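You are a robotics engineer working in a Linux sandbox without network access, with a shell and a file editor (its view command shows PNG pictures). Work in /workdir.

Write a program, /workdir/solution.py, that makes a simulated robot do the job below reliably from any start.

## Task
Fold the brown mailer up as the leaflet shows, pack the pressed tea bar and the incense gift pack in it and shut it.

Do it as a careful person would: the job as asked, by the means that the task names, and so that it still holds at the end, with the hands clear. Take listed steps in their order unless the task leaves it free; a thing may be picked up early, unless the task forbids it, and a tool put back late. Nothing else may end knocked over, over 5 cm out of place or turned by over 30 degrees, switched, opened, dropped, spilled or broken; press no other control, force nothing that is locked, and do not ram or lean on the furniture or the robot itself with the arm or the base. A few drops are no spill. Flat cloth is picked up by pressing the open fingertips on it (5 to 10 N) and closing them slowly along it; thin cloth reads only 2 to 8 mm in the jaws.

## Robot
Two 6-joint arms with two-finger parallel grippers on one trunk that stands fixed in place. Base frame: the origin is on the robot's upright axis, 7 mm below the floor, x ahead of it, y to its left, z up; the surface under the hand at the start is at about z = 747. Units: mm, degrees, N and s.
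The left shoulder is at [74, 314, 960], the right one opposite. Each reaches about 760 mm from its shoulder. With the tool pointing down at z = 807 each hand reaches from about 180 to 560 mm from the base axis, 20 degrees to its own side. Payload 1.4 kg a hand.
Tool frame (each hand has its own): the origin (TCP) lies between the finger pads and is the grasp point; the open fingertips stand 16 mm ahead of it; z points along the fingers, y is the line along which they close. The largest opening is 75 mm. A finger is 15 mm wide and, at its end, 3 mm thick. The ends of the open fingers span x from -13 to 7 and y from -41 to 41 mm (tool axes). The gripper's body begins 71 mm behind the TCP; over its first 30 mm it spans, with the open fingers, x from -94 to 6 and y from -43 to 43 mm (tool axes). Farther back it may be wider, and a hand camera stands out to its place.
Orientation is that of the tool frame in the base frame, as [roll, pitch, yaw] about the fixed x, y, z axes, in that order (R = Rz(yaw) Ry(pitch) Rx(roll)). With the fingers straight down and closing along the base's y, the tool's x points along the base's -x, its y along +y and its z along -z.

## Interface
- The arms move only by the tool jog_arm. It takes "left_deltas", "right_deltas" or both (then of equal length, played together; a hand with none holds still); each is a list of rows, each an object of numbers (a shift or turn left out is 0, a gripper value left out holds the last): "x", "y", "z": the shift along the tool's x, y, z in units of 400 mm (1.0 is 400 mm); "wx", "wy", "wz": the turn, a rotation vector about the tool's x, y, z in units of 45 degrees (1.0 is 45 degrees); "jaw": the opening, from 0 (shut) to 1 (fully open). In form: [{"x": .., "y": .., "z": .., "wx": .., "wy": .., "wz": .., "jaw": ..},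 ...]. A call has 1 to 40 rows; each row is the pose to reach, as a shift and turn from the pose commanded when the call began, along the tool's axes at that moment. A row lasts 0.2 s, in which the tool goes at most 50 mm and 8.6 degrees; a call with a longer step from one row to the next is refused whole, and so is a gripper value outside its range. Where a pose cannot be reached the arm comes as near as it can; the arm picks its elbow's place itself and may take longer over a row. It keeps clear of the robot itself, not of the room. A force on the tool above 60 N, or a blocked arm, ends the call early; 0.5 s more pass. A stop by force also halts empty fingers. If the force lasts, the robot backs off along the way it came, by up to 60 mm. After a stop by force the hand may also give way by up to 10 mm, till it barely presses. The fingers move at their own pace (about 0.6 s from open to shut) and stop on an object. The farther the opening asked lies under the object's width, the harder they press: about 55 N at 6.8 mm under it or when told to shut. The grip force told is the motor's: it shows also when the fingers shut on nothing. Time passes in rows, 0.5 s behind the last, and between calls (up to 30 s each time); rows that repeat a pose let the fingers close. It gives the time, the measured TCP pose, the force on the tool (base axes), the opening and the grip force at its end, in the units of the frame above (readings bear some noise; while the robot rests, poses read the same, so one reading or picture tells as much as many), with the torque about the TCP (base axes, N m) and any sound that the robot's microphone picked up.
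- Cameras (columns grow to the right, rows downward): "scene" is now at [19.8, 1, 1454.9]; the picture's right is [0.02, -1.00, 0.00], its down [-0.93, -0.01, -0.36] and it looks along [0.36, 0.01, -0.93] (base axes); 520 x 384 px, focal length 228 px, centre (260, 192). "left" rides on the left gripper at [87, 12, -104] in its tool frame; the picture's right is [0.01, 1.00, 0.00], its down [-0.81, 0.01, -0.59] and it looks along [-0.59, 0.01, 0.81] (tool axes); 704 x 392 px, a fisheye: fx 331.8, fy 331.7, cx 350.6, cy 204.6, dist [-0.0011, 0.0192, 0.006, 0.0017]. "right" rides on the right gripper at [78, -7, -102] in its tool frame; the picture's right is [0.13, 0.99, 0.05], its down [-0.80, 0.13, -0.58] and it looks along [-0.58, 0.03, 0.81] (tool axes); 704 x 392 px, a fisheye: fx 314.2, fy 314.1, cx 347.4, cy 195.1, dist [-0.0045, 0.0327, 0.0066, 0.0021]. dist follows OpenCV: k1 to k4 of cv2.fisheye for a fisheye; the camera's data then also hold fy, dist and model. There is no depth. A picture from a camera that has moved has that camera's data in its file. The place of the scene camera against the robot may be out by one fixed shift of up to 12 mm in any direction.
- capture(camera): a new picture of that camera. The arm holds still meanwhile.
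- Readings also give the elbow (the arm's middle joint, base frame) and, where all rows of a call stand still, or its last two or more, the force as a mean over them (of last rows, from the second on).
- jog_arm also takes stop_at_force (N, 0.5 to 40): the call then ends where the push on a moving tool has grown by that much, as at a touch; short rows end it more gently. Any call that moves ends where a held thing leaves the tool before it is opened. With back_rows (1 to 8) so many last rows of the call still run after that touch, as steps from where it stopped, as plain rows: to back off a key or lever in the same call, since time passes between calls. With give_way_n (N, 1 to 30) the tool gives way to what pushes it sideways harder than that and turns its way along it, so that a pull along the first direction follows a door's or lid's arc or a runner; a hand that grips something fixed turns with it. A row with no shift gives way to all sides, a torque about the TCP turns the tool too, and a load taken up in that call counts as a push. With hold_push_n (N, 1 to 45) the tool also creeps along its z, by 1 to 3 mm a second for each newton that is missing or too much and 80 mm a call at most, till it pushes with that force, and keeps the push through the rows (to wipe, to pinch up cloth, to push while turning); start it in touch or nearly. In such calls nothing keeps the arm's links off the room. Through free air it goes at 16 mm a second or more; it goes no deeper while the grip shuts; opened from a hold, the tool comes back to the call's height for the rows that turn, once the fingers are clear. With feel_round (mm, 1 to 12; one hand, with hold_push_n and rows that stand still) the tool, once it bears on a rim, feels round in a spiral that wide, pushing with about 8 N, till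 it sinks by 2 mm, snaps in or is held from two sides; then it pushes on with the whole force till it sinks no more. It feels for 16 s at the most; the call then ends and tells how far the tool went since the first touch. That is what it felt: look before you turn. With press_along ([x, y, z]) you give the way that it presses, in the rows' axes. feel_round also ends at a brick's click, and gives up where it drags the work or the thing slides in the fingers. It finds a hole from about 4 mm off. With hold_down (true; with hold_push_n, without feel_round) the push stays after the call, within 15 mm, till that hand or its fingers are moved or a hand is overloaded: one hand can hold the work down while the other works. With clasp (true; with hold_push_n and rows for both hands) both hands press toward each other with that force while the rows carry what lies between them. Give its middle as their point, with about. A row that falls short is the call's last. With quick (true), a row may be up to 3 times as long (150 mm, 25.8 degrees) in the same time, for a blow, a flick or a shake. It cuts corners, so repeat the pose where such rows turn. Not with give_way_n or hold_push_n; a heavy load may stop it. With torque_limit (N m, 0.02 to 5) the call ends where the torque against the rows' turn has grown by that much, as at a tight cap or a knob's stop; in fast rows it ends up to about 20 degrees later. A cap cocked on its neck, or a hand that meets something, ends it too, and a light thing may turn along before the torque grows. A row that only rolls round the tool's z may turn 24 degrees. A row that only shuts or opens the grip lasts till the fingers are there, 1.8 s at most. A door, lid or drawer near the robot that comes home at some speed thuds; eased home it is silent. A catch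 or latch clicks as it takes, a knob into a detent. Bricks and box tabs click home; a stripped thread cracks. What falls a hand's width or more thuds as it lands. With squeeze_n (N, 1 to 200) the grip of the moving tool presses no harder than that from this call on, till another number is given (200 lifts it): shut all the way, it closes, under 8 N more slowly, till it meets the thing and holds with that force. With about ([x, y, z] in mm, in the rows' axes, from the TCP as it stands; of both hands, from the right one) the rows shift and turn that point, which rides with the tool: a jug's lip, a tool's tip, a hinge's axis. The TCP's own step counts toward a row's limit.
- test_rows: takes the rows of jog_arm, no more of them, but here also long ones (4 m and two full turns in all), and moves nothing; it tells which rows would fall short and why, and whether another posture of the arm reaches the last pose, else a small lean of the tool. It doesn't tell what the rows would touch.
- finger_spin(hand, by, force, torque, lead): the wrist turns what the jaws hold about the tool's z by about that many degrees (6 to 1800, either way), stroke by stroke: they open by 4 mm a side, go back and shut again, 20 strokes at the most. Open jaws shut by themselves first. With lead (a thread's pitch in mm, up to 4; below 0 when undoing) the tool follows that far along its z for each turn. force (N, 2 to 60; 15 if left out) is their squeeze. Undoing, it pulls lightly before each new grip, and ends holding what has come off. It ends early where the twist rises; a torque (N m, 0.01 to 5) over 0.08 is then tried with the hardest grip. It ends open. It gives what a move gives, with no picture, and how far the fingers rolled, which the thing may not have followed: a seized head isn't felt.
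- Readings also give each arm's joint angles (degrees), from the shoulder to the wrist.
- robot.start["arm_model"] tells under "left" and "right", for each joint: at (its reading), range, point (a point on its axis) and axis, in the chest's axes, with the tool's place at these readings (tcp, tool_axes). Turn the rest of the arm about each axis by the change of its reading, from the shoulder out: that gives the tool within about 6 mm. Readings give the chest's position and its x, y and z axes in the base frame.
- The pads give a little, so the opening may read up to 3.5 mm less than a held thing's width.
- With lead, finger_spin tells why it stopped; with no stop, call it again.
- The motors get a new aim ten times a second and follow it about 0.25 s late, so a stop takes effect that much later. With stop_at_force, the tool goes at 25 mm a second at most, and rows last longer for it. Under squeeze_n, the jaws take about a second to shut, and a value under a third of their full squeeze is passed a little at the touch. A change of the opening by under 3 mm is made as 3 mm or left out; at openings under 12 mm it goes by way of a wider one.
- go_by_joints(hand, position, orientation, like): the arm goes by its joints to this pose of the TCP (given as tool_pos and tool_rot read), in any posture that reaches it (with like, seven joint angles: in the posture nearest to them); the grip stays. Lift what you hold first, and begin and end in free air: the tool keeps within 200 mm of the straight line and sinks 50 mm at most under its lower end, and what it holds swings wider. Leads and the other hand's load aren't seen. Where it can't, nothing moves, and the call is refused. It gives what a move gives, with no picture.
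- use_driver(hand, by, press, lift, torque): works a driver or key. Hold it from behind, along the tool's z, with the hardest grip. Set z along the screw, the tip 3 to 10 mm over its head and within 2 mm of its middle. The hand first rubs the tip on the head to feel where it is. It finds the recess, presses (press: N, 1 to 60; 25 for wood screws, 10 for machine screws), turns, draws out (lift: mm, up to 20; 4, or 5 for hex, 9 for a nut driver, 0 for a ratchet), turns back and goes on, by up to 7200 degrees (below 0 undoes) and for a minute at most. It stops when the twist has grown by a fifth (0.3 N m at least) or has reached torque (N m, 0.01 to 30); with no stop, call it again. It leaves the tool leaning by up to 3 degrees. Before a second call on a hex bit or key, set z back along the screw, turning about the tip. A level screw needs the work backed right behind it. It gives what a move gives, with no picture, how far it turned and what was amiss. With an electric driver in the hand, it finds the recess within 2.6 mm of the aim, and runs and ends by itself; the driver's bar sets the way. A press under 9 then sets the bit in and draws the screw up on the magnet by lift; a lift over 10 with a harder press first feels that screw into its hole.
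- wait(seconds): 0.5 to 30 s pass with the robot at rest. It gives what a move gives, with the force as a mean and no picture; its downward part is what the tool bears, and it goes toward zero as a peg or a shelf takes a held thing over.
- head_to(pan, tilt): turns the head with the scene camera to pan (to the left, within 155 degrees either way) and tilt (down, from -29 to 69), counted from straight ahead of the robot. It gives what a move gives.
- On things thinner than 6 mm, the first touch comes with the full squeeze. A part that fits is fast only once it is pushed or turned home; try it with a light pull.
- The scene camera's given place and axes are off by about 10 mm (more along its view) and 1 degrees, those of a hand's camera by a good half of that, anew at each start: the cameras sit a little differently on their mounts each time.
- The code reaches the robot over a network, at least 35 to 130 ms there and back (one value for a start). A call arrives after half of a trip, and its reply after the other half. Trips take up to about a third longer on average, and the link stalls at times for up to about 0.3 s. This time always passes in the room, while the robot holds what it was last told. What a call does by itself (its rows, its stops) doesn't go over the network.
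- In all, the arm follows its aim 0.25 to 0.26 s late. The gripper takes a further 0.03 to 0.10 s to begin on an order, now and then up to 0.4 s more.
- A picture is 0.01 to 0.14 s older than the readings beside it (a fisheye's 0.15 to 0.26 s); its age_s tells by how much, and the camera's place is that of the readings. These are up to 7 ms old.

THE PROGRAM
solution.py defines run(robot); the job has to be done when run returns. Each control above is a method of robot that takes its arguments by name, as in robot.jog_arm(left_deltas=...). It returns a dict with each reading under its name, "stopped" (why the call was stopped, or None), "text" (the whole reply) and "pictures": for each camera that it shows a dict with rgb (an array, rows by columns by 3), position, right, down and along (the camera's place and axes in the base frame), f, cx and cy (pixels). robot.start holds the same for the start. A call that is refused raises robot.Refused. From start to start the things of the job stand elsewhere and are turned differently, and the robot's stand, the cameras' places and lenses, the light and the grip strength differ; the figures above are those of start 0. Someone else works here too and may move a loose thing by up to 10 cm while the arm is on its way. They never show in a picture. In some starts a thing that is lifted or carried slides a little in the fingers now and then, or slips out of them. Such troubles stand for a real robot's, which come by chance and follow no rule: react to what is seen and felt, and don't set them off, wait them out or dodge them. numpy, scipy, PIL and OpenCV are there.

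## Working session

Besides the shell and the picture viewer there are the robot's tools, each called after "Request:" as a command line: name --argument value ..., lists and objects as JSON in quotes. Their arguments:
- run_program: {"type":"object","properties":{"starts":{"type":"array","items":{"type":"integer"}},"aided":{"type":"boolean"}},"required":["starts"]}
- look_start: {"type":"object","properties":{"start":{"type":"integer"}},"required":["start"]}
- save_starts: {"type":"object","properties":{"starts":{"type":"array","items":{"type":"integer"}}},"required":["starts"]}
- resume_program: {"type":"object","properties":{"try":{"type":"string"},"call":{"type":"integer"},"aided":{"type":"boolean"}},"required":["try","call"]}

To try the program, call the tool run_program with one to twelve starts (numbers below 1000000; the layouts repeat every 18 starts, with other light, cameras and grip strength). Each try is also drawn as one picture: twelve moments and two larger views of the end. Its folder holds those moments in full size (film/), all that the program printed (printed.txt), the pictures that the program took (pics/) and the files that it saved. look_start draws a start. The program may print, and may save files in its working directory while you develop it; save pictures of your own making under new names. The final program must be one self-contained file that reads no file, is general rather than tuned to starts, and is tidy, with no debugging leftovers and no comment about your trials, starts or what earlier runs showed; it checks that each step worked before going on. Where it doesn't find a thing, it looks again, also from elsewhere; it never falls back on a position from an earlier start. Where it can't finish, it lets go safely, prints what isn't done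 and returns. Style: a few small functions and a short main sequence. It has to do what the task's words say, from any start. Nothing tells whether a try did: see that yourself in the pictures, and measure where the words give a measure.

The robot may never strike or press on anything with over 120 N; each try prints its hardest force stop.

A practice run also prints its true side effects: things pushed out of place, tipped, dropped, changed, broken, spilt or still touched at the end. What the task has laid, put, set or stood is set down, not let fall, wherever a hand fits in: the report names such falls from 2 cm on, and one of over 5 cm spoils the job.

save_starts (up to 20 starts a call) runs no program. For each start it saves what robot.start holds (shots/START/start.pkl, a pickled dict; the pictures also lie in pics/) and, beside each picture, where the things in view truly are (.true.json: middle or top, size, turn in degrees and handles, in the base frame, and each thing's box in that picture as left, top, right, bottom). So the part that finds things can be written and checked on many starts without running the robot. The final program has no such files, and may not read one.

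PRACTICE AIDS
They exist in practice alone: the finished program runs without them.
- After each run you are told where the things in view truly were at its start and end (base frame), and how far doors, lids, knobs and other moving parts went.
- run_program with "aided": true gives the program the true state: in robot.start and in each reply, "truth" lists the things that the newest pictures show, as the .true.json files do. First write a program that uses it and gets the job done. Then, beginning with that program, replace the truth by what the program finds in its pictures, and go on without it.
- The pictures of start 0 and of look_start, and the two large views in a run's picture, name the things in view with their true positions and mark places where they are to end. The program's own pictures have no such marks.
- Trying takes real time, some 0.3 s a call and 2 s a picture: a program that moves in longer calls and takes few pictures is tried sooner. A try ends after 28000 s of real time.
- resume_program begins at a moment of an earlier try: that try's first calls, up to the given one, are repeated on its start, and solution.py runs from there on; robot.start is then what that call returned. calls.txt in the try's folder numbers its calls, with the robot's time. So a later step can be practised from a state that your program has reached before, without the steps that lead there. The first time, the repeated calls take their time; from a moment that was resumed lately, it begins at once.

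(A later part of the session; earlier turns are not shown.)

```bash
cd /workdir && ls && wc -l src/*
```

```text
a
dev
dry.py
m.py
mk
o
oo
pics
runs
shots
solution.py
src
start0
tmp
  100 src/1_math.py
  240 src/2_arm.py
  149 src/3_mailer.py
  365 src/4_vision.py
  225 src/5_cell.py
  486 src/6_moves.py
  136 src/7_goods.py
  178 src/8_job.py
 1879 total
```

```bash
cd /workdir && cat src/1_math.py src/2_arm.py
```

```text
"""Fold a roll-end mailer from its flat blank, pack two small cartons in it and shut it.

Millimetres, degrees and newtons throughout. The mailer's own axes are u (to its right),
v (toward its lid) and z (up from the table), from the middle of its base.
"""
import itertools
import math
import re
from contextlib import contextmanager
from dataclasses import dataclass, field, replace

import cv2
import numpy as np
from scipy.optimize import least_squares
from scipy.spatial.transform import Rotation

# ---------------------------------------------------------------- geometry

X, Y, Z = np.eye(3)


class Trouble(Exception):
    """A step cannot be done, or did not work."""


def vec(*numbers):
    return np.array(numbers, float)


def norm(v):
    return np.linalg.norm(v, axis=-1)


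def unit(v):
    v = np.asarray(v, float)
    return v / (norm(v)[..., None] + 1e-12)


def dot(a, b):
    return (a * b).sum(-1)


def sind(angle):
    return math.sin(math.radians(angle))


def cosd(angle):
    return math.cos(math.radians(angle))


def atan2d(y, x):
    return math.degrees(math.atan2(y, x))


def wrap(angle, period=360):
    return (angle + period / 2) % period - period / 2


def rot(turn):
    """The matrix of a rotation vector."""
    return cv2.Rodrigues(np.radians(np.asarray(turn, float)))[0]


def turn_of(matrix):
    return Rotation.from_matrix(matrix).as_rotvec(degrees=True)


def axes(fingers, camera):
    """Tool axes from where the fingers point and the side on which the camera rides."""
    z = unit(fingers)
    x = unit(camera - z * dot(z, np.asarray(camera)))
    return np.c_[x, np.cross(z, x), z]


@dataclass(frozen=True)
class Pose:
    """A hand: the point between its fingertips, its axes, its opening, and the force
    and torque (N m, about that point) with which it pushes."""
    p: np.ndarray
    R: np.ndarray
    gap: float = 75.0
    push: np.ndarray = field(default_factory=lambda: np.zeros(6))

    def but(self, shift=0.0, **changes):
        return replace(self, p=self.p + shift, **changes)

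    def pushing(self, force, point):
        return self.but(push=self.push + np.r_[force, np.cross(point - self.p, force) / 1000])

    def toward(self, other, share):
        return Pose(self.p + share * (other.p - self.p),
                    self.R @ rot(share * turn_of(self.R.T @ other.R)),
                    self.gap + share * (other.gap - self.gap),
                    self.push + share * (other.push - self.push))

    def steps_to(self, other, shift, turn):
        return math.ceil(max(norm(other.p - self.p) / shift,
                             norm(turn_of(self.R.T @ other.R)) / turn, 1))


# ---------------------------------------------------------------- arms

TIP = 16.0
DOWN = axes(-Z, -X)
LIMITS = vec((-148, -88, 16, -88, 2, -118), (173, 118, 175, 88, 178, 118))
MOTOR_GIVE = np.degrees(1 / vec(80, 80, 80, 10, 10, 10))  # degrees per N m, shown by the readings
LINK_GIVE = vec(0, 0, 0, 0.8, 0.8, 0.8)  # degrees per N m, not shown by them
FRICTION = vec(0.25, 0.78, 0.6, 0.45, 0.47, 0.42)  # how far a motor trails its command
PLAY = vec(0.2, 0, 0, 0, 0, 0)  # how far a link trails its motor
# Likely sizes of an arm's errors: its joint zeros, and the shift and tilt of its shoulder.
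ARM_DOUBT = vec(0.6, 0.6, 0.6, 2.5, 2.5, 2.5, 8, 4, 0.5, 0.6, 0.6)


class Arm:
    """One arm: its kinematics, its calibration and what it was last told."""

    def __init__(self, name, side):
        self.name, self.side = name, side
        self.shoulder = vec(60, 300 * side, 960)
        self.errors = np.zeros(len(ARM_DOUBT))
        self.way = np.zeros(6)
        self.mount = self.aim = self.command = self.read = None
        self.adrift = False

    def chain(self, q):
        """The joints' places and axes, and the tool's place and axes."""
        side = self.side
        swing = rot(-side * q[0] * Z)
        across = swing[:, 1]
        upper = self.shoulder + 20 * swing[:, 0]
        elbow = upper + swing @ rot(q[1] * Y) @ vec(0, 0, 264)
        wrist = elbow + swing @ rot((q[1] + q[2] - 90) * Y) @ vec(245, 0, 60)
        pitch = swing @ rot((q[1] + q[2] + q[3] - 180) * Y)
        hand = wrist - 74 * pitch[:, 2]
        tool = pitch @ rot(side * (q[4] - 90) * X) @ rot(side * q[5] * Z) @ DOWN
        places = vec(self.shoulder, upper, elbow, wrist, hand, hand)
        spindles = vec(-side * Z, across, across, across, side * pitch[:, 0], -side * tool[:, 2])
        return places, spindles, hand + tool @ vec(44, 0, 166.3 + TIP), tool

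    def nominal(self, q):
        return Pose(*self.chain(q)[2:])

    def solve(self, pose):
        """The nominal joint angles of a pose; out of reach, they lie outside the limits."""
        hand = pose.p - pose.R @ vec(44, 0, 166.3 + TIP) - self.shoulder
        swing = atan2d(hand[1], hand[0])
        rest = Rotation.from_matrix(rot(-swing * Z) @ pose.R @ DOWN.T)
        pitch, lean, roll = rest.as_euler('YXZ', degrees=True)
        out, up = norm(hand[:2]) - 20 + 74 * sind(pitch), hand[2] + 74 * cosd(pitch)
        upper, fore = 264.0, 252.24
        stretch = (out ** 2 + up ** 2 - upper ** 2 - fore ** 2) / (2 * upper * fore)
        bend = math.degrees(math.acos(min(stretch, 1)))
        lift = atan2d(out, up) - atan2d(fore * sind(bend), upper + fore * cosd(bend))
        elbow = bend + 13.76 - 300 * max(stretch - 1, 0)
        return vec(-self.side * swing, lift, elbow, pitch + 180 - lift - elbow,
                   90 + self.side * lean, self.side * roll)

    def torques(self, q, push):
        """The joints' torques from the hand's weight, and those needed for a push."""
        places, spindles, tip, tool = self.chain(q)

        def of(point, force):
            return dot(spindles, np.cross(point - places, force)) / 1000
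        weight = of(tip + tool @ vec(-35, 0, -111), -8.8 * Z) + of(places[4], -7.0 * Z)
        return weight, of(tip, push[:3]) + spindles @ push[3:]

    def true_pose(self, q, way, push=np.zeros(6), errors=None):
        """Where the hand really is at these motor readings."""
        errors = self.errors if errors is None else errors
        weight, load = self.torques(q, push)
        pose = self.nominal(q + errors[:6] + LINK_GIVE * (weight - load) - PLAY * way)
        tilt = rot(vec(*errors[9:], 0))
        return Pose(self.shoulder + errors[6:9] + tilt @ (pose.p - self.shoulder), tilt @ pose.R)

    def links(self, pose):
        """The angles at which the links bring the hand really to a pose."""
        tilt = rot(vec(*self.errors[9:], 0)).T
        place = self.shoulder + tilt @ (pose.p - self.shoulder - self.errors[6:9])
        return self.solve(Pose(place, tilt @ pose.R)) - self.errors[:6]

    def nearest(self, pose):
        """The same, but a pose that is too far away is drawn in at its height."""
        inward = unit((self.shoulder - pose.p) * (1, 1, 0))
        for by in range(0, 200, 3):
            q = self.links(pose.but(by * inward))
            if q[2] > 27 and q[3] < 87:
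                break
        return q

    def margin(self, *poses):
        """How many degrees the poses leave to the nearest joint limit, or to a stretched elbow."""
        q = np.array([self.links(pose) for pose in poses])
        return min((q - LIMITS[0]).min(), (LIMITS[1] - q).min(), q[:, 2].min() - 35)

    def motors(self, q, way, push):
        """The motors' commands with which the links come to rest at q, pushing so."""
        weight, load = self.torques(q, push)
        return q + LINK_GIVE * (load - weight) + MOTOR_GIVE * load + (FRICTION + PLAY) * way

    def order(self, q, way, aim):
        """The same as a pose to command."""
        q = self.motors(q, way, aim.push)
        if abs(q - q.clip(*LIMITS)).max() > 8:
            raise Trouble(f'the {self.name} hand cannot reach {aim.p.round()}')
        return self.nominal(q.clip(*LIMITS)).but(gap=aim.gap)

    @property
    def pose(self):
        pose = self.true_pose(self.solve(self.read), self.way, self.aim.push)
        return pose.but(gap=self.read.gap)


def rows_for(start, orders):
    """The rows of jog_arm that lead from a commanded pose through further ones."""
    rows = []
    for order in orders:
        shift = start.R.T @ (order.p - start.p - TIP * (order.R - start.R)[:, 2])
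        numbers = [*shift / 400, *turn_of(start.R.T @ order.R) / 45, np.clip(order.gap / 75, 0, 1)]
        rows.append(dict(zip(('x', 'y', 'z', 'wx', 'wy', 'wz', 'jaw'), map(float, numbers))))
    return rows


class Rig:
    """Both arms, moved along paths of true poses."""

    def __init__(self, robot):
        self.robot, self.clicks = robot, 0
        self.left, self.right = self.arms = Arm('left', 1), Arm('right', -1)
        self.note(robot.wait(seconds=0.5))
        for arm in self.arms:
            arm.command = arm.aim = arm.read

    def note(self, reply):
        self.reply = reply
        self.clicks += reply['text'].count('click')
        for arm in self.arms:
            tool = Rotation.from_euler('xyz', reply[arm.name + '_tool_rot'], degrees=True).as_matrix()
            arm.read = Pose(reply[arm.name + '_tool_pos'] + TIP * tool[:, 2], tool,
                            reply[arm.name + '_finger_gap'])

    def wait(self, seconds):
        self.note(self.robot.wait(seconds=seconds))

    def send(self, rows, **options):
        """Command rows of {arm: pose}. Card that gives way in the jaws ends a call and slackens
        both arms; they are then brought back to their commands and go on."""
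        while rows:
            fine, last = [], {arm: arm.command for arm in self.arms}
            for row in rows:
                parts = max(last[arm].steps_to(pose, 46, 8.4) for arm, pose in row.items())
                fine += [last | {arm: last[arm].toward(pose, (k + 1) / parts) for arm, pose in row.items()}
                         for k in range(parts)]
                last = last | row
            moving, done = list(rows[0]), min(len(fine), 40)
            self.note(self.robot.jog_arm(**options, **{
                arm.name + '_deltas': rows_for(arm.command, [row[arm] for row in fine[:done]]) for arm in moving}))
            short = re.search(r'short by [1-9]', self.reply['text'])
            why = self.reply['stopped'] or ('a hand fell short' if short else '')
            for arm in self.arms:
                arm.command = arm.read.but(gap=fine[done - 1][arm].gap) if why else fine[done - 1][arm]
                arm.adrift |= bool(why)
            if 'left the tool' in why:
                row = re.search(r'row (\d+)', self.reply['text'])
                moving, done = self.arms, (int(row[1]) if row else done) - 1
            elif why:
                for arm in self.arms:
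                    arm.aim = arm.pose.but(gap=arm.command.gap)
                raise Trouble(why)
            rows = [{arm: row[arm] for arm in moving} for row in fine[done:]]

    def play(self, tracks, rest=0, **options):
        """Play tracks of (link angles, aim), one pair a row."""
        orders = {arm: [] for arm in tracks}
        for arm, track in tracks.items():
            before = arm.nearest(arm.aim)
            for q, aim in track + track[-1:] * rest:
                arm.way, before = np.clip(arm.way + (q - before) / 0.1, -1, 1), q
                orders[arm].append(arm.order(q, arm.way, aim))
        self.send([dict(zip(orders, row)) for row in zip(*orders.values())], **options)
        for arm, track in tracks.items():
            arm.aim = track[-1][1]

    def move(self, paths, speed=30, turn=6, **options):
        """Move hands in straight lines through their poses, at so many mm and degrees a row."""
        paths = {arm: path if isinstance(path, list) else [path] for arm, path in paths.items()}
        tracks, at = {arm: [] for arm in paths}, {arm: arm.aim for arm in paths}
        for leg in range(max(map(len, paths.values()))):
            goals = {arm: path[min(leg, len(path) - 1)] for arm, path in paths.items()}
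            count = max(max(at[arm].steps_to(goal, speed, turn),
                            math.ceil(norm(goal.push - at[arm].push) / 6),
                            math.ceil(abs(goal.gap - at[arm].gap) / min(2 * speed, 25)))
                        for arm, goal in goals.items())
            for arm, goal in goals.items():
                aims = [at[arm].toward(goal, (k + 1) / count) for k in range(count)]
                tracks[arm] += [(arm.nearest(aim), aim) for aim in aims]
            at = goals
        self.play(tracks, **options)

    def grip(self, arm, gap, squeeze=200.0):
        """Open or shut the jaws where the hand is."""
        self.play({arm: [(arm.nearest(arm.aim), arm.aim.but(gap=gap))]}, rest=4, squeeze_n=squeeze)

    def follow(self, stages, limit=math.inf, **options):
        """Move hands through stages of {arm: pose}, aiming past each by as much as they fall short."""
        leads = dict.fromkeys(self.arms, 0.0)
        for stage in stages:
            for _ in range(3):
                self.move({arm: pose.but(leads[arm]) for arm, pose in stage.items()}, **options)
                misses = {arm: pose.p - arm.pose.p for arm, pose in stage.items()}
                leads |= {arm: (leads[arm] + 0.7 * miss).clip(-18, 18) for arm, miss in misses.items()}
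                worst = norm(list(misses.values())).max()
                if worst < 3.5:
                    break
            if worst > limit:
                raise Trouble('the card does not give way')

    def swing(self, goals, **options):
        """Move hands through free air, each joint evenly."""
        for arm in goals:
            if arm.adrift:
                self.anchor(arm)
        ends = {arm: (arm.nearest(arm.aim), arm.nearest(goal)) for arm, goal in goals.items()}
        count = math.ceil(max(max(abs(b - a).max() / 6, 2) for a, b in ends.values()))
        self.play({arm: [(q, goals[arm]) for q in np.linspace(a, b, count + 1)[1:]]
                   for arm, (a, b) in ends.items()}, **options)

    def anchor(self, arm):
        """After a move that was cut short, give the arm a known command again."""
        pose = arm.nominal(arm.solve(arm.read).clip(LIMITS[0] + 3, LIMITS[1] - 3))
        try:
            self.note(self.robot.go_by_joints(
                hand=arm.name, position=(pose.p - TIP * pose.R[:, 2]).tolist(),
                orientation=Rotation.from_matrix(pose.R).as_euler('xyz', degrees=True).tolist(),
                like=self.reply[arm.name + '_joint angles']))
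        except self.robot.Refused:
            return
        arm.command, arm.adrift = pose.but(gap=arm.aim.gap), False
        arm.aim = arm.pose.but(gap=arm.aim.gap)
```

```bash
cd /workdir && cat src/3_mailer.py src/4_vision.py
```

```text
# ---------------------------------------------------------------- the mailer

BOARD = 3.0
MIDDLE, RADIUS = vec(0, 42, 0), 242.0  # the circle round the flat blank


def mirrored(half):
    return half + [(-u, v) for u, v in half[::-1]]


def cutting_pattern():
    """For each panel: its parent, a point on its crease, the way it extends, and its outline."""
    ear = [(94.9, 57.5), (140, 57.5), (144, 61), (144, 96.5), (119, 110), (94.9, 111.5)]
    panels = {
        'base': (None, (0, 0), (0, 1), mirrored([(98.4, -54), (98.4, 54)])),
        'front': ('base', (0, -54), (0, -1),
                  mirrored([(4, -103.8), (8.7, -108), (10, -113), (94.9, -113), (94.9, -54)])),
        'back': ('base', (0, 54), (0, 1), mirrored([(94.9, 54), (94.9, 113)])),
        'lid': ('back', (0, 113), (0, 1), mirrored([(86.8, 113), (86.8, 217.6)])),
        'tuck': ('lid', (0, 217.6), (0, 1),
                 mirrored([(82.3, 217.6), (82.3, 252), (79.7, 261), (73, 268), (64, 271)])),
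    }
    for side in (1, -1):
        for name, parent, u, outline in (
                ('front ear', 'front', 94.9, [(u, -v) for u, v in ear[::-1]]),
                ('back ear', 'back', 94.9, ear),
                ('outer', 'base', 98.4, [(98.4, -55.5), (157.3, -55.5), (157.3, 55.5), (98.4, 55.5)]),
                ('top', ('outer', side), 157.3, [(157.3, -52), (164.2, -52), (164.2, 52), (157.3, 52)]),
                ('inner', ('top', side), 164.2,
                 [(164.2, -52), (221, -48.5), (221, -39), (224, -37), (224, -20), (221, -18), (221, 18),
                  (224, 20), (224, 37), (221, 39), (221, 48.5), (164.2, 52)]),
                ('wing', 'lid', 86.8,
                 [(86.8, 116), (100, 119.5), (112, 129), (124.5, 143), (137, 162), (137, 195), (86.8, 212)])):
            panels[name, side] = (parent, (side * u, 0), (side, 0),
                                  [(side * a, b) for a, b in outline[::side]])
    return panels


PANELS = cutting_pattern()
NAMES = list(PANELS)


def panel_map():
    """A picture of the flat blank, two pixels to the millimetre, that holds each panel's number."""
    picture = np.full((1200, 1200), 255, np.uint8)
    for number, (_, _, _, outline) in enumerate(PANELS.values()):
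        cv2.fillPoly(picture, [np.round(2 * vec(*outline) + 600).astype(np.int32)], number)
    return picture


def rim_samples(step=4.0):
    """Points along all rims and creases, with their directions and their panels' numbers."""
    found = []
    for number, (_, _, _, outline) in enumerate(PANELS.values()):
        corners = np.c_[outline, np.full(len(outline), BOARD / 2)]
        for a, b in zip(corners, np.roll(corners, -1, 0)):
            count = int(norm(b - a) / step)
            found += [(a + (b - a) * (k + 0.5) / count, unit(b - a), number) for k in range(count)]
    return [np.array(column) for column in zip(*found)]


def carries(crease, panel):
    return panel is not None and (panel == crease or carries(crease, PANELS[panel][0]))


PANEL_MAP = panel_map()
RIM, RIM_WAY, RIM_PANEL = rim_samples()
CARRIED = np.array([[carries(crease, panel) for crease in NAMES] for panel in NAMES])


class Mailer:
    """Where the mailer is and how far each crease is folded; the angle of 'base' is its yaw."""

    def __init__(self, origin, yaw):
        self.origin = vec(*origin)
        self.angle = dict.fromkeys(NAMES, 0.0) | {'base': yaw}

    def folded(self, angles=()):
        other = Mailer(self.origin, 0)
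        other.angle = self.angle | dict(angles)
        return other

    @property
    def axes(self):
        return rot(self.angle['base'] * Z)

    @property
    def near(self):
        """The one of its own axes that points toward the robot."""
        return rot(-90 * round(self.angle['base'] / 90) * Z) @ -X

    def placed(self, middle, yaw):
        """The same mailer with the middle of its blank elsewhere."""
        other = self.folded({'base': yaw})
        other.origin = vec(*middle[:2], self.origin[2]) - other.axes @ MIDDLE
        return other

    def at(self, u, v, z):
        return self.origin + self.axes @ vec(u, v, z)

    def frames(self):
        """For each panel the turn and shift that take points of the flat blank into the room."""
        frames = {'base': (self.axes, self.origin)}
        for name, (parent, crease, way, _) in list(PANELS.items())[1:]:
            turn, shift = frames[parent]
            pivot, fold = vec(*crease, BOARD / 2), rot(self.angle[name] * vec(way[1], -way[0], 0))
            frames[name] = turn @ fold, shift + turn @ (pivot - fold @ pivot)
        return frames

    def on(self, panel, u, v, z=BOARD / 2):
        """Where a point of the flat blank is now, in the mailer's axes."""
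        turn, shift = self.frames()[panel]
        return self.axes.T @ (shift + turn @ vec(u, v, z) - self.origin)

    def hand(self, point, tool, gap=0.0, push=(0, 0, 0), finger=None):
        """A pose given in the mailer's axes. With finger, it places the tip that lies that way."""
        aside = 0 if finger is None else np.sign(dot(tool[:, 1], finger)) * gap / 2
        pose = Pose(self.at(*(point - aside * tool[:, 1])), self.axes @ tool, gap)
        return pose.pushing(self.axes @ vec(*push), self.at(*point))

    def depth(self, eye, rays):
        """How far along each ray the card is met first (infinite for none)."""
        nearest = np.full(rays.shape[:-1], np.inf)
        for number, (turn, shift) in enumerate(self.frames().values()):
            start, way = (eye - shift) @ turn, rays @ turn
            for face in (0, BOARD):
                far = (face - start[2]) / (way[..., 2] + 1e-9)
                cell = (2 * (start[:2] + far[..., None] * way[..., :2]) + 600.5).clip(0, 1199).astype(int)
                met = (PANEL_MAP[cell[..., 1], cell[..., 0]] == number) & (far > 0)
                nearest = np.where(met, np.minimum(nearest, far), nearest)
        return nearest

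    def outline(self):
        turns, shifts = (np.array(column)[RIM_PANEL] for column in zip(*self.frames().values()))
        return shifts + np.einsum('nij,nj->ni', turns, RIM)

    def rims(self):
        """The rim points in the room: places, directions, panel normals, and motion per unknown."""
        turns, shifts = map(np.array, zip(*self.frames().values()))
        creases = np.array([(*panel[1], BOARD / 2) for panel in PANELS.values()])
        spindles = np.array([Z] + [(way[1], -way[0], 0) for _, _, way, _ in list(PANELS.values())[1:]])
        pivots = shifts + np.einsum('nij,nj->ni', turns, creases)
        spindles = np.radians(np.einsum('nij,nj->ni', turns, spindles))
        turns, points = turns[RIM_PANEL], self.outline()
        by_angle = np.cross(spindles, points[:, None] - pivots) * CARRIED[RIM_PANEL][..., None]
        motion = np.concatenate([np.tile(np.eye(3), (len(points), 1, 1)), by_angle], 1)
        return points, np.einsum('nij,nj->ni', turns, RIM_WAY), turns[:, :, 2], motion


# ---------------------------------------------------------------- pictures

# The outline of a finger as its camera sees it, from the middle of its tip's inner edge.
FINGER = vec((-55.9, 2.1, -60), (-6.3, -0.5, -2), (5.8, 0, -0.3), (7, 2.5, -0.8),
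             (7.8, 6.8, -29.2), (9.1, 23.2, -71.8))
TEA, INCENSE = 'pressed tea bar', 'incense gift pack'
THICK = 17.0  # of either carton
CELL = 4  # mm to a cell of the maps of the table
GROUND = np.dstack(np.meshgrid(np.arange(-200, 1040, CELL), np.arange(-900, 900, CELL)))


def sample(image, pixels):
    """The image's values at an array of (column, row)."""
    pixels = np.atleast_2d(pixels).astype(np.float32)
    grid = pixels.reshape(len(pixels), -1, 2)
    values = cv2.remap(image, grid, None, cv2.INTER_CUBIC, borderMode=cv2.BORDER_REPLICATE)
    return values.reshape(pixels.shape[:-1] + image.shape[2:])


def block(*spans):
    return vec(*itertools.product(*spans))


def filled(shape, outline):
    """The mask that the mailer's panels cover, from the pixels of their rim points."""
    mask = np.zeros(shape, np.uint8)
    for panel in np.split(np.round(4 * outline).astype(np.int32), np.flatnonzero(np.diff(RIM_PANEL)) + 1):
        cv2.fillPoly(mask, [panel], 1, shift=2)
    return mask


def distance_to(mask):
    return CELL * cv2.distanceTransform((mask == 0).astype(np.uint8), cv2.DIST_L2, 0).clip(0, 999)


def at_place(ground_map, points):
    """What a map of the table holds under points."""
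    return sample(ground_map, (points[..., :2] - GROUND[0, 0]) / CELL)


def hand_parts(pose):
    """The fingers, body and camera of a hand, each as the corners of a convex piece."""
    finger = np.r_[block((-7, 7), (0, 3), (0,)), block((-70, 9), (0, 26), (-72, -84))]
    parts = [(finger + Y * pose.gap / 2) * (1, side, 1) for side in (1, -1)]
    parts += [block((-94, 9), (-45, 45), (-78, -125)), block((-78, -10), (-34, 34), (-125, -225))]
    parts += [block((0, 105), (-22, 22), (-105, -150))]
    return [pose.p + part @ pose.R.T for part in parts]


def arm_parts(arm, pose):
    """The upper arm, the forearm, the wrist and the motor that stands out from the wrist."""
    joints, spindles, _, _ = arm.chain(arm.solve(pose))
    motor = [joints[4] + arm.side * spindles[4] * out for out in (55, 85)]
    forearm = [*joints[2:4], joints[2] + 60 * np.cross(unit(joints[3] - joints[2]), spindles[2])]
    ball = unit(block(*[(-1, 0, 1)] * 3))
    return [np.vstack([point + size * ball for point in points])
            for points, size in ((joints[1:3], 42), (forearm, 42), (joints[3:5], 33), (motor, 33))]


class View:
    """A picture, with the best knowledge of where it was taken from."""

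    def __init__(self, picture):
        self.lens = {key: value for key, value in picture.items() if key != 'rgb'}
        self.eye = vec(*picture['position'])
        self.axes = np.c_[picture['right'], picture['down'], picture['along']]
        self.rgb = cv2.GaussianBlur(picture['rgb'].astype(np.float32), (0, 0), 0.7) + 6
        red, green, blue = cv2.split(np.log(self.rgb))
        self.warmth = red - blue
        self.tint = {TEA: green - np.maximum(red, blue), INCENSE: np.minimum(red, blue) - green}
        self.hidden = (self.rgb.max(2) < 14).astype(np.uint8)
        self.hidden[[0, -1]] = self.hidden[:, [0, -1]] = 1
        self.on_table = np.ones_like(self.hidden)
        self.pivot, self.doubt, self.tones = self.eye, np.zeros(6), None

    def project(self, points):
        lens, local = self.lens, (points - self.eye) @ self.axes
        off = norm(local[..., :2]) + 1e-9
        angle = np.arctan2(off, local[..., 2])
        if 'dist' in lens:
            angle = np.minimum(angle, 1.8)
            radius = angle * np.polyval([*lens['dist'][::-1], 1], angle ** 2)
        else:
            radius = np.tan(np.minimum(angle, 1.5))
        focal = vec(lens['f'], lens.get('fy', lens['f']))
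        return local[..., :2] * (radius / off)[..., None] * focal + (lens['cx'], lens['cy'])

    def across(self, points, ways, outward):
        """Edges in the picture: their pixels, their normals, and pixels per mm outward."""
        pixels = self.project(points)
        normals = unit(self.project(points + 0.1 * ways) - pixels)[:, ::-1] * (1, -1)
        scale = dot(normals, self.project(points + 0.1 * outward) - pixels) / 0.1
        return pixels, normals * np.sign(scale)[:, None], abs(scale)

    def hide(self, corners):
        """Mark what a convex piece of the robot covers."""
        points = (corners[:, None] + corners[None]).reshape(-1, 3) / 2
        points = points[unit(points - self.eye) @ self.axes[:, 2] > 0]
        if len(points) > 2:
            cv2.fillConvexPoly(self.hidden, cv2.convexHull(self.project(points).astype(np.int32)), 1)

    def shows(self, pixels, margin=4):
        grown = cv2.dilate(self.hidden, np.ones((2 * margin + 1,) * 2))
        return sample(grown.astype(np.float32), pixels) < 0.5

    def from_above(self, image, height, grid=GROUND):
        """The image laid out on a level plane, and which of that the view shows."""
        pixels = self.project(np.dstack([grid, np.full(grid.shape[:2], height)]))
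        return sample(image, pixels), self.shows(pixels, 1)

    def shadow(self, points, height):
        """Where the rays through points meet a level plane."""
        rays = points - self.eye
        return self.eye[:2] + rays[:, :2] * (height - self.eye[2]) / rays[:, 2:]

    def nudge(self, change):
        turn = rot(change[3:])
        self.eye = self.pivot + change[:3] + turn @ (self.eye - self.pivot)
        self.axes, self.pivot = turn @ self.axes, self.pivot + change[:3]

    def tones_around(self, place):
        """The warmth of the table and that of the card."""
        around = self.project(place + block(range(-260, 261, 10), range(-260, 261, 10), (0,)))
        seen = sample(self.warmth, around[self.shows(around, 8)].reshape(-1, 2).tolist() + [(0, 0)])
        cold, warm = np.percentile(seen, (5, 97))
        for _ in range(3):
            middle = (cold + warm) / 2
            cold, warm = np.median(seen[seen <= middle]), np.percentile(seen[seen >= middle], 70)
        return cold, warm

    def learn_colours(self, mailer):
        """Scale the picture's warmth so that the table reads 0 and the card 1."""
        cold, warm = self.tones = self.tones or self.tones_around(mailer.origin)
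        self.card = ((self.warmth - cold) / max(warm - cold, 0.5)).astype(np.float32)
        self.card[np.maximum(*self.tint.values()) > 0.14] = 0.6
        self.vote = (4 * (self.card - 0.6)).clip(-1, np.float32(0.7) * self.on_table) * (self.hidden == 0)


def match_rims(view, mailer, rims, reach):
    """Find the card's outline against the table near where the model has it.

    Gives the numbers of the rim points found, their outward directions, the pixels per mm
    that way, and by how many pixels each has to move outward.
    """
    points, ways, normals, _ = rims
    rays = unit(points - view.eye)
    outward = unit(np.cross(ways, rays))
    outward *= np.sign(dot(outward, np.cross(ways, normals)))[:, None]
    points = points + normals * BOARD / 2 * np.sign(dot(normals, outward))[:, None]
    pixels, across, scale = view.across(points, ways, outward)
    beyond = points + outward * np.maximum(vec(1, 4)[:, None], vec(1, 3.5)[:, None] / (scale + 0.01))[..., None]
    free = np.isinf(mailer.depth(view.eye, unit(beyond - view.eye))).all(0)
    chosen = np.flatnonzero(free & view.shows(pixels))
    if not len(chosen):
        return chosen, outward[chosen], scale[chosen], scale[chosen]
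    offsets = np.arange(-reach - 3, reach + 3.01, 0.25)
    lines = pixels[chosen, None] + across[chosen, None] * offsets[:, None]
    card = sample(view.card, lines)
    brown = sample(view.rgb[..., 0] - np.float32(np.exp(view.tones[0])) * view.rgb[..., 2], lines)
    drop = (brown[:, 8:-16] - brown[:, 16:-8]) * (card[:, :-24] > 0.7) * (abs(card[:, 24:]) < 0.25)
    drop *= view.shows(lines[:, 12:-12], 2) * (1 - 0.5 * abs(offsets[12:-12]) / reach)
    found = drop.max(1) > 4
    chosen = chosen[found]
    return chosen, outward[chosen], scale[chosen], offsets[12:-12][drop[found].argmax(1)]


def fit(mailer, views, doubt, reaches=(20, 14, 9, 6, 4, 3)):
    """Move the model, and each view within its own doubt, until their outlines agree.

    doubt holds how far the origin and the angles may be off. Gives the number of rim points
    that agree, and the doubt that is left.
    """
    doubts = np.concatenate([doubt] + [view.doubt for view in views])
    moved = np.zeros(len(doubts))
    for view in views:
        view.learn_colours(mailer)
    for reach in reaches:
        rims, rows, misses, widths = mailer.rims(), [], [], []
        for k, view in enumerate(views):
            near = reach if 'dist' in view.lens else max(reach / 3, 1.5)
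            chosen, outward, scale, miss = match_rims(view, mailer, rims, near)
            row = np.zeros((len(chosen), len(doubts)))
            row[:, :len(doubt)] = np.einsum('nij,nj->ni', rims[3][chosen], outward)
            lever = np.radians(np.cross(rims[0][chosen] - view.pivot, outward))
            row[:, len(doubt) + 6 * k:][:, :6] = -np.c_[outward, lever]
            rows.append(row * scale[:, None] * doubts)
            misses.append(miss)
            widths.append(np.full(len(miss), near / 4))
        rows, misses, widths = np.vstack(rows), np.concatenate(misses), np.concatenate(widths)
        step = np.zeros(len(doubts))
        for _ in range(8):
            weights = 0.3 / (widths ** 2 + (rows @ step - misses) ** 2)
            system = rows.T @ (rows * weights[:, None]) + np.eye(len(doubts))
            step = np.linalg.solve(system, rows.T @ (weights * misses) - moved)
        moved += step
        change = step * doubts
        mailer.origin = mailer.origin + change[:3]
        mailer.angle = {name: mailer.angle[name] + by for name, by in zip(NAMES, change[3:])}
        for view, by in zip(views, change[len(doubt):].reshape(-1, 6)):
            view.nudge(by)
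    left = np.sqrt(np.diag(np.linalg.inv(system))) * doubts
    return int((abs(rows @ step - misses) < 1.5 * widths).sum()), left[:len(doubt)]


def doubts(place=0.0, yaw=0.0, angles=(), others=0.0, height=0.0):
    return vec(place, place, height, yaw, *(dict(angles).get(name, others) for name in NAMES[1:]))


def search_place(view, mailer, turns):
    """Search the head's picture for the mailer as it is folded. Gives a score and the mailer."""
    half, height, found = 90, mailer.origin[2], []
    view.learn_colours(mailer)
    votes = np.prod(view.from_above(view.vote, height), 0, np.float32)
    places = GROUND[half:-half, half:-half]
    unlikely = np.minimum(norm(places - mailer.origin[:2]) / 400, 0.03)
    for turn in turns:
        other = mailer.folded({'base': wrap(mailer.angle['base'] + turn)})
        shadow = view.shadow(other.outline(), height) - other.origin[:2]
        inside = filled((2 * half + 1,) * 2, shadow / CELL + half).astype(np.float32)
        ring = cv2.dilate(inside, np.ones((11, 11))) - inside
        shape = (inside / inside.sum() - ring / ring.sum()) / 1.7
        scores = cv2.matchTemplate(votes, shape, cv2.TM_CCORR) - unlikely - min(abs(turn) / 400, 0.02)
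        other.origin[:2] = places.reshape(-1, 2)[scores.argmax()]
        found.append((scores.max(), other))
    return max(found, key=lambda each: each[0])


def search_folds(views, mailer, expected):
    """Fold the model so that it covers the card in the views best, favouring what is expected."""
    scales = [(norm(view.eye - mailer.origin) / view.lens['f']) ** 2 for view in views]

    def worth(other):
        outline = other.outline()
        covered = sum(scale * (view.vote * filled(view.vote.shape, view.project(outline))).sum()
                      for view, scale in zip(views, scales))
        return covered - 5 * sum(min(abs(other.angle[name] - angle), 60) for name, angle in expected.items())
    for view in views:
        view.learn_colours(mailer)
    mailer = max((mailer.folded({name: share * angle + (1 - share) * mailer.angle[name]
                                 for name, angle in expected.items()}) for share in np.linspace(0, 1, 7)), key=worth)
    for name in expected:
        angles = [mailer.angle[name], *range(-7, 141, 7)]
        mailer = max((mailer.folded({name: angle}) for angle in angles), key=worth)
    return mailer


def missing(view, mailer):
    """The area (mm2) in which the view shows the table where the model has card."""
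    view.learn_colours(mailer)
    scale = norm(view.eye - mailer.origin) / view.lens['f']
    inside = cv2.erode(filled(view.card.shape, view.project(mailer.outline())), np.ones((1 + 2 * round(6 / scale),) * 2))
    return scale ** 2 * np.sum(inside & (view.card < 0.25) & (view.hidden == 0))


def estimate(views, mailer, expected, turns):
    """The mailer as the head's and the hands' views show it, or None where they don't agree."""
    _, found = max((search_place(views[0], mailer.folded(folds), turns) for folds in ({}, expected)),
                   key=lambda each: each[0])
    expected = {name: mailer.angle[name] for name in ('lid', 'tuck')} | expected
    guesses, results = [mailer], []
    if norm(found.origin - mailer.origin) > 9 or abs(wrap(found.angle['base'] - mailer.angle['base'])) > 3:
        guesses.append(found.folded(mailer.angle | {'base': found.angle['base']}))
    for guess in guesses:
        for reaches in ((30, 20, 14, 9, 6), (14, 9, 6, 4, 3)):
            guess = search_folds(views, guess, expected)
            count, _ = fit(guess, views, doubts(8, 3, others=4), reaches)
        results.append((count, guess))
    count, best = max(results, key=lambda each: each[0])
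    best.quality = count, [round(missing(view, best)) for view in views]  #DEV
    return best if count > 200 and missing(views[0], best) < 2500 else None


@dataclass(frozen=True)
class Good:
    """A small carton: the middle of its underside, and the way and sizes in which it lies."""
    middle: np.ndarray
    way: np.ndarray
    length: float
    width: float


def find_good(view, name, table):
    """Find a carton by its colour; its footprint lies within its shadows on two planes."""
    tint = view.tint[name] * (view.hidden == 0)
    coarse, shown = view.from_above(tint, table + THICK)
    coarse = cv2.GaussianBlur(coarse.clip(0) * shown, (0, 0), 1.5) * (abs(GROUND - (430, 0)) < (330, 750)).all(2)
    if coarse.max() < 0.14:
        return None
    grid = GROUND.reshape(-1, 2)[coarse.argmax()] + np.dstack(np.meshgrid(*[np.arange(-140, 141)] * 2))
    fine, shown = view.from_above(tint, table + THICK, grid)
    mask = cv2.morphologyEx(((fine > 0.55 * coarse.max()) & shown).astype(np.uint8), cv2.MORPH_OPEN, np.ones((2, 2)))
    labels = cv2.connectedComponents(cv2.dilate(mask, np.ones((11, 11))))[1]
    points = grid[(labels == labels[140, 140]) & (mask > 0)]
    if len(points) < 500:
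        return None
    top = cv2.convexHull(points.astype(np.float32))[:, 0]
    bottom = view.shadow(np.c_[top, np.full(len(top), table + THICK)], table).astype(np.float32)
    area, common = cv2.intersectConvexConvex(top, bottom)
    if not 600 < area < 7500:
        return None
    middle, sizes, yaw = cv2.minAreaRect(common)
    return Good(vec(*middle, table), rot((yaw + 90 * (sizes[1] > sizes[0])) * Z) @ X, max(sizes), min(sizes))


def footprint(*mailers):
    """A map of how far each place lies from the card."""
    return distance_to(sum(filled(GROUND.shape[:2], (mailer.outline()[:, :2] - GROUND[0, 0]) / CELL)
                           for mailer in mailers))


class Table:
    """The free table top: its outline, and maps of the distances to its edge and to the leaflet."""

    def __init__(self, view, mailer):
        view.learn_colours(mailer)
        height, apart = mailer.origin[2], footprint(mailer)
        (card, shown), (light, _) = (view.from_above(image, height) for image in (view.card, view.rgb.min(2)))
        bare = distance_to(distance_to(~shown | (abs(card) > 0.24)) > 6) <= 6
        _, labels, sizes, _ = cv2.connectedComponentsWithStats(np.uint8(bare | (apart < 16)))
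        hull = cv2.convexHull(np.argwhere((bare & (labels == 1 + sizes[1:, 4].argmax())).T))
        top = cv2.fillConvexPoly(np.zeros(bare.shape, np.uint8), hull, 1)
        pale = shown & ~bare & (apart > 12) & (GROUND[..., 0] > 400) & (light > 1.3 * np.median(light[apart == 0]))
        pale = cv2.morphologyEx(np.uint8(pale), cv2.MORPH_CLOSE, np.ones((3, 3)))
        _, labels, sizes, _ = cv2.connectedComponentsWithStats(pale)
        self.to_edge, self.to_leaflet = distance_to(top == 0), distance_to(pale & (sizes[labels, 4] > 400))
        contours, _ = cv2.findContours(top & (self.to_leaflet > 8), cv2.RETR_EXTERNAL, cv2.CHAIN_APPROX_NONE)
        outline = GROUND[0, 0] + CELL * max(contours, key=cv2.contourArea)[:, 0]
        self.outline = np.c_[outline, np.full(len(outline), height)]

    def place_near(self, ideal, *needs):
        """The place nearest to the ideal one that best meets needs of (distance map, distance)."""
        short = sum((least - distances).clip(0) for distances, least in needs)
        return GROUND.reshape(-1, 2)[(norm(GROUND - ideal) + 3 * short).argmin()].astype(float)


def find_mount(view, gap):
    """Correct a hand camera's place in its tool's axes, from the outline of the open fingers."""
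    points, ways = [], []
    for side in (1, -1):
        corners = (FINGER + Y * gap / 2) * (1, side, 1)
        for a, b, count in zip(corners, corners[1:], (12, 3, 2, 8, 10)):
            points += list(np.linspace(a, b, count + 2)[1:-1])
            ways += [side * unit(b - a)] * count
    points, ways = np.array(points), np.array(ways)
    outward = unit(np.cross(ways, points - view.eye))
    light = view.rgb.max(2)
    shifts = block(*[np.arange(-19.2, 19.3, 1.6)] * 3)
    pixels, across = view.project(points - shifts[:, None]), view.across(points, ways, outward)[1]
    smooth = cv2.GaussianBlur(np.log(light + 14), (0, 0), 1.5)
    scores = np.tanh(4 * (sample(smooth, pixels + 3 * across) - sample(smooth, pixels - 3 * across)))
    eye, turn, change = view.eye, view.axes, np.r_[shifts[scores.mean(1).argmax()], 0, 0, 0]

    def misses(change, goals=0.0):
        view.eye, view.axes = eye + change[:3], turn @ rot(change[3:])
        return np.r_[dot(view.project(points) - goals, across) / 0.4, change / vec(5, 5, 5, 0.4, 0.4, 0.4)]
    for reach in (5, 3, 2):
        misses(change)
        offsets = np.arange(-reach - 1, reach + 1.01, 0.125)
        lines = view.project(points)[:, None] + across[:, None] * offsets[:, None]
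        values = sample(light, lines)
        goals = lines[np.arange(len(lines)), 8 + (values[:, 16:] - values[:, :-16]).argmax(1)]
        change = least_squares(misses, change, args=(goals,), loss='cauchy', f_scale=reach).x
    return eye + change[:3], turn @ rot(change[3:])
```

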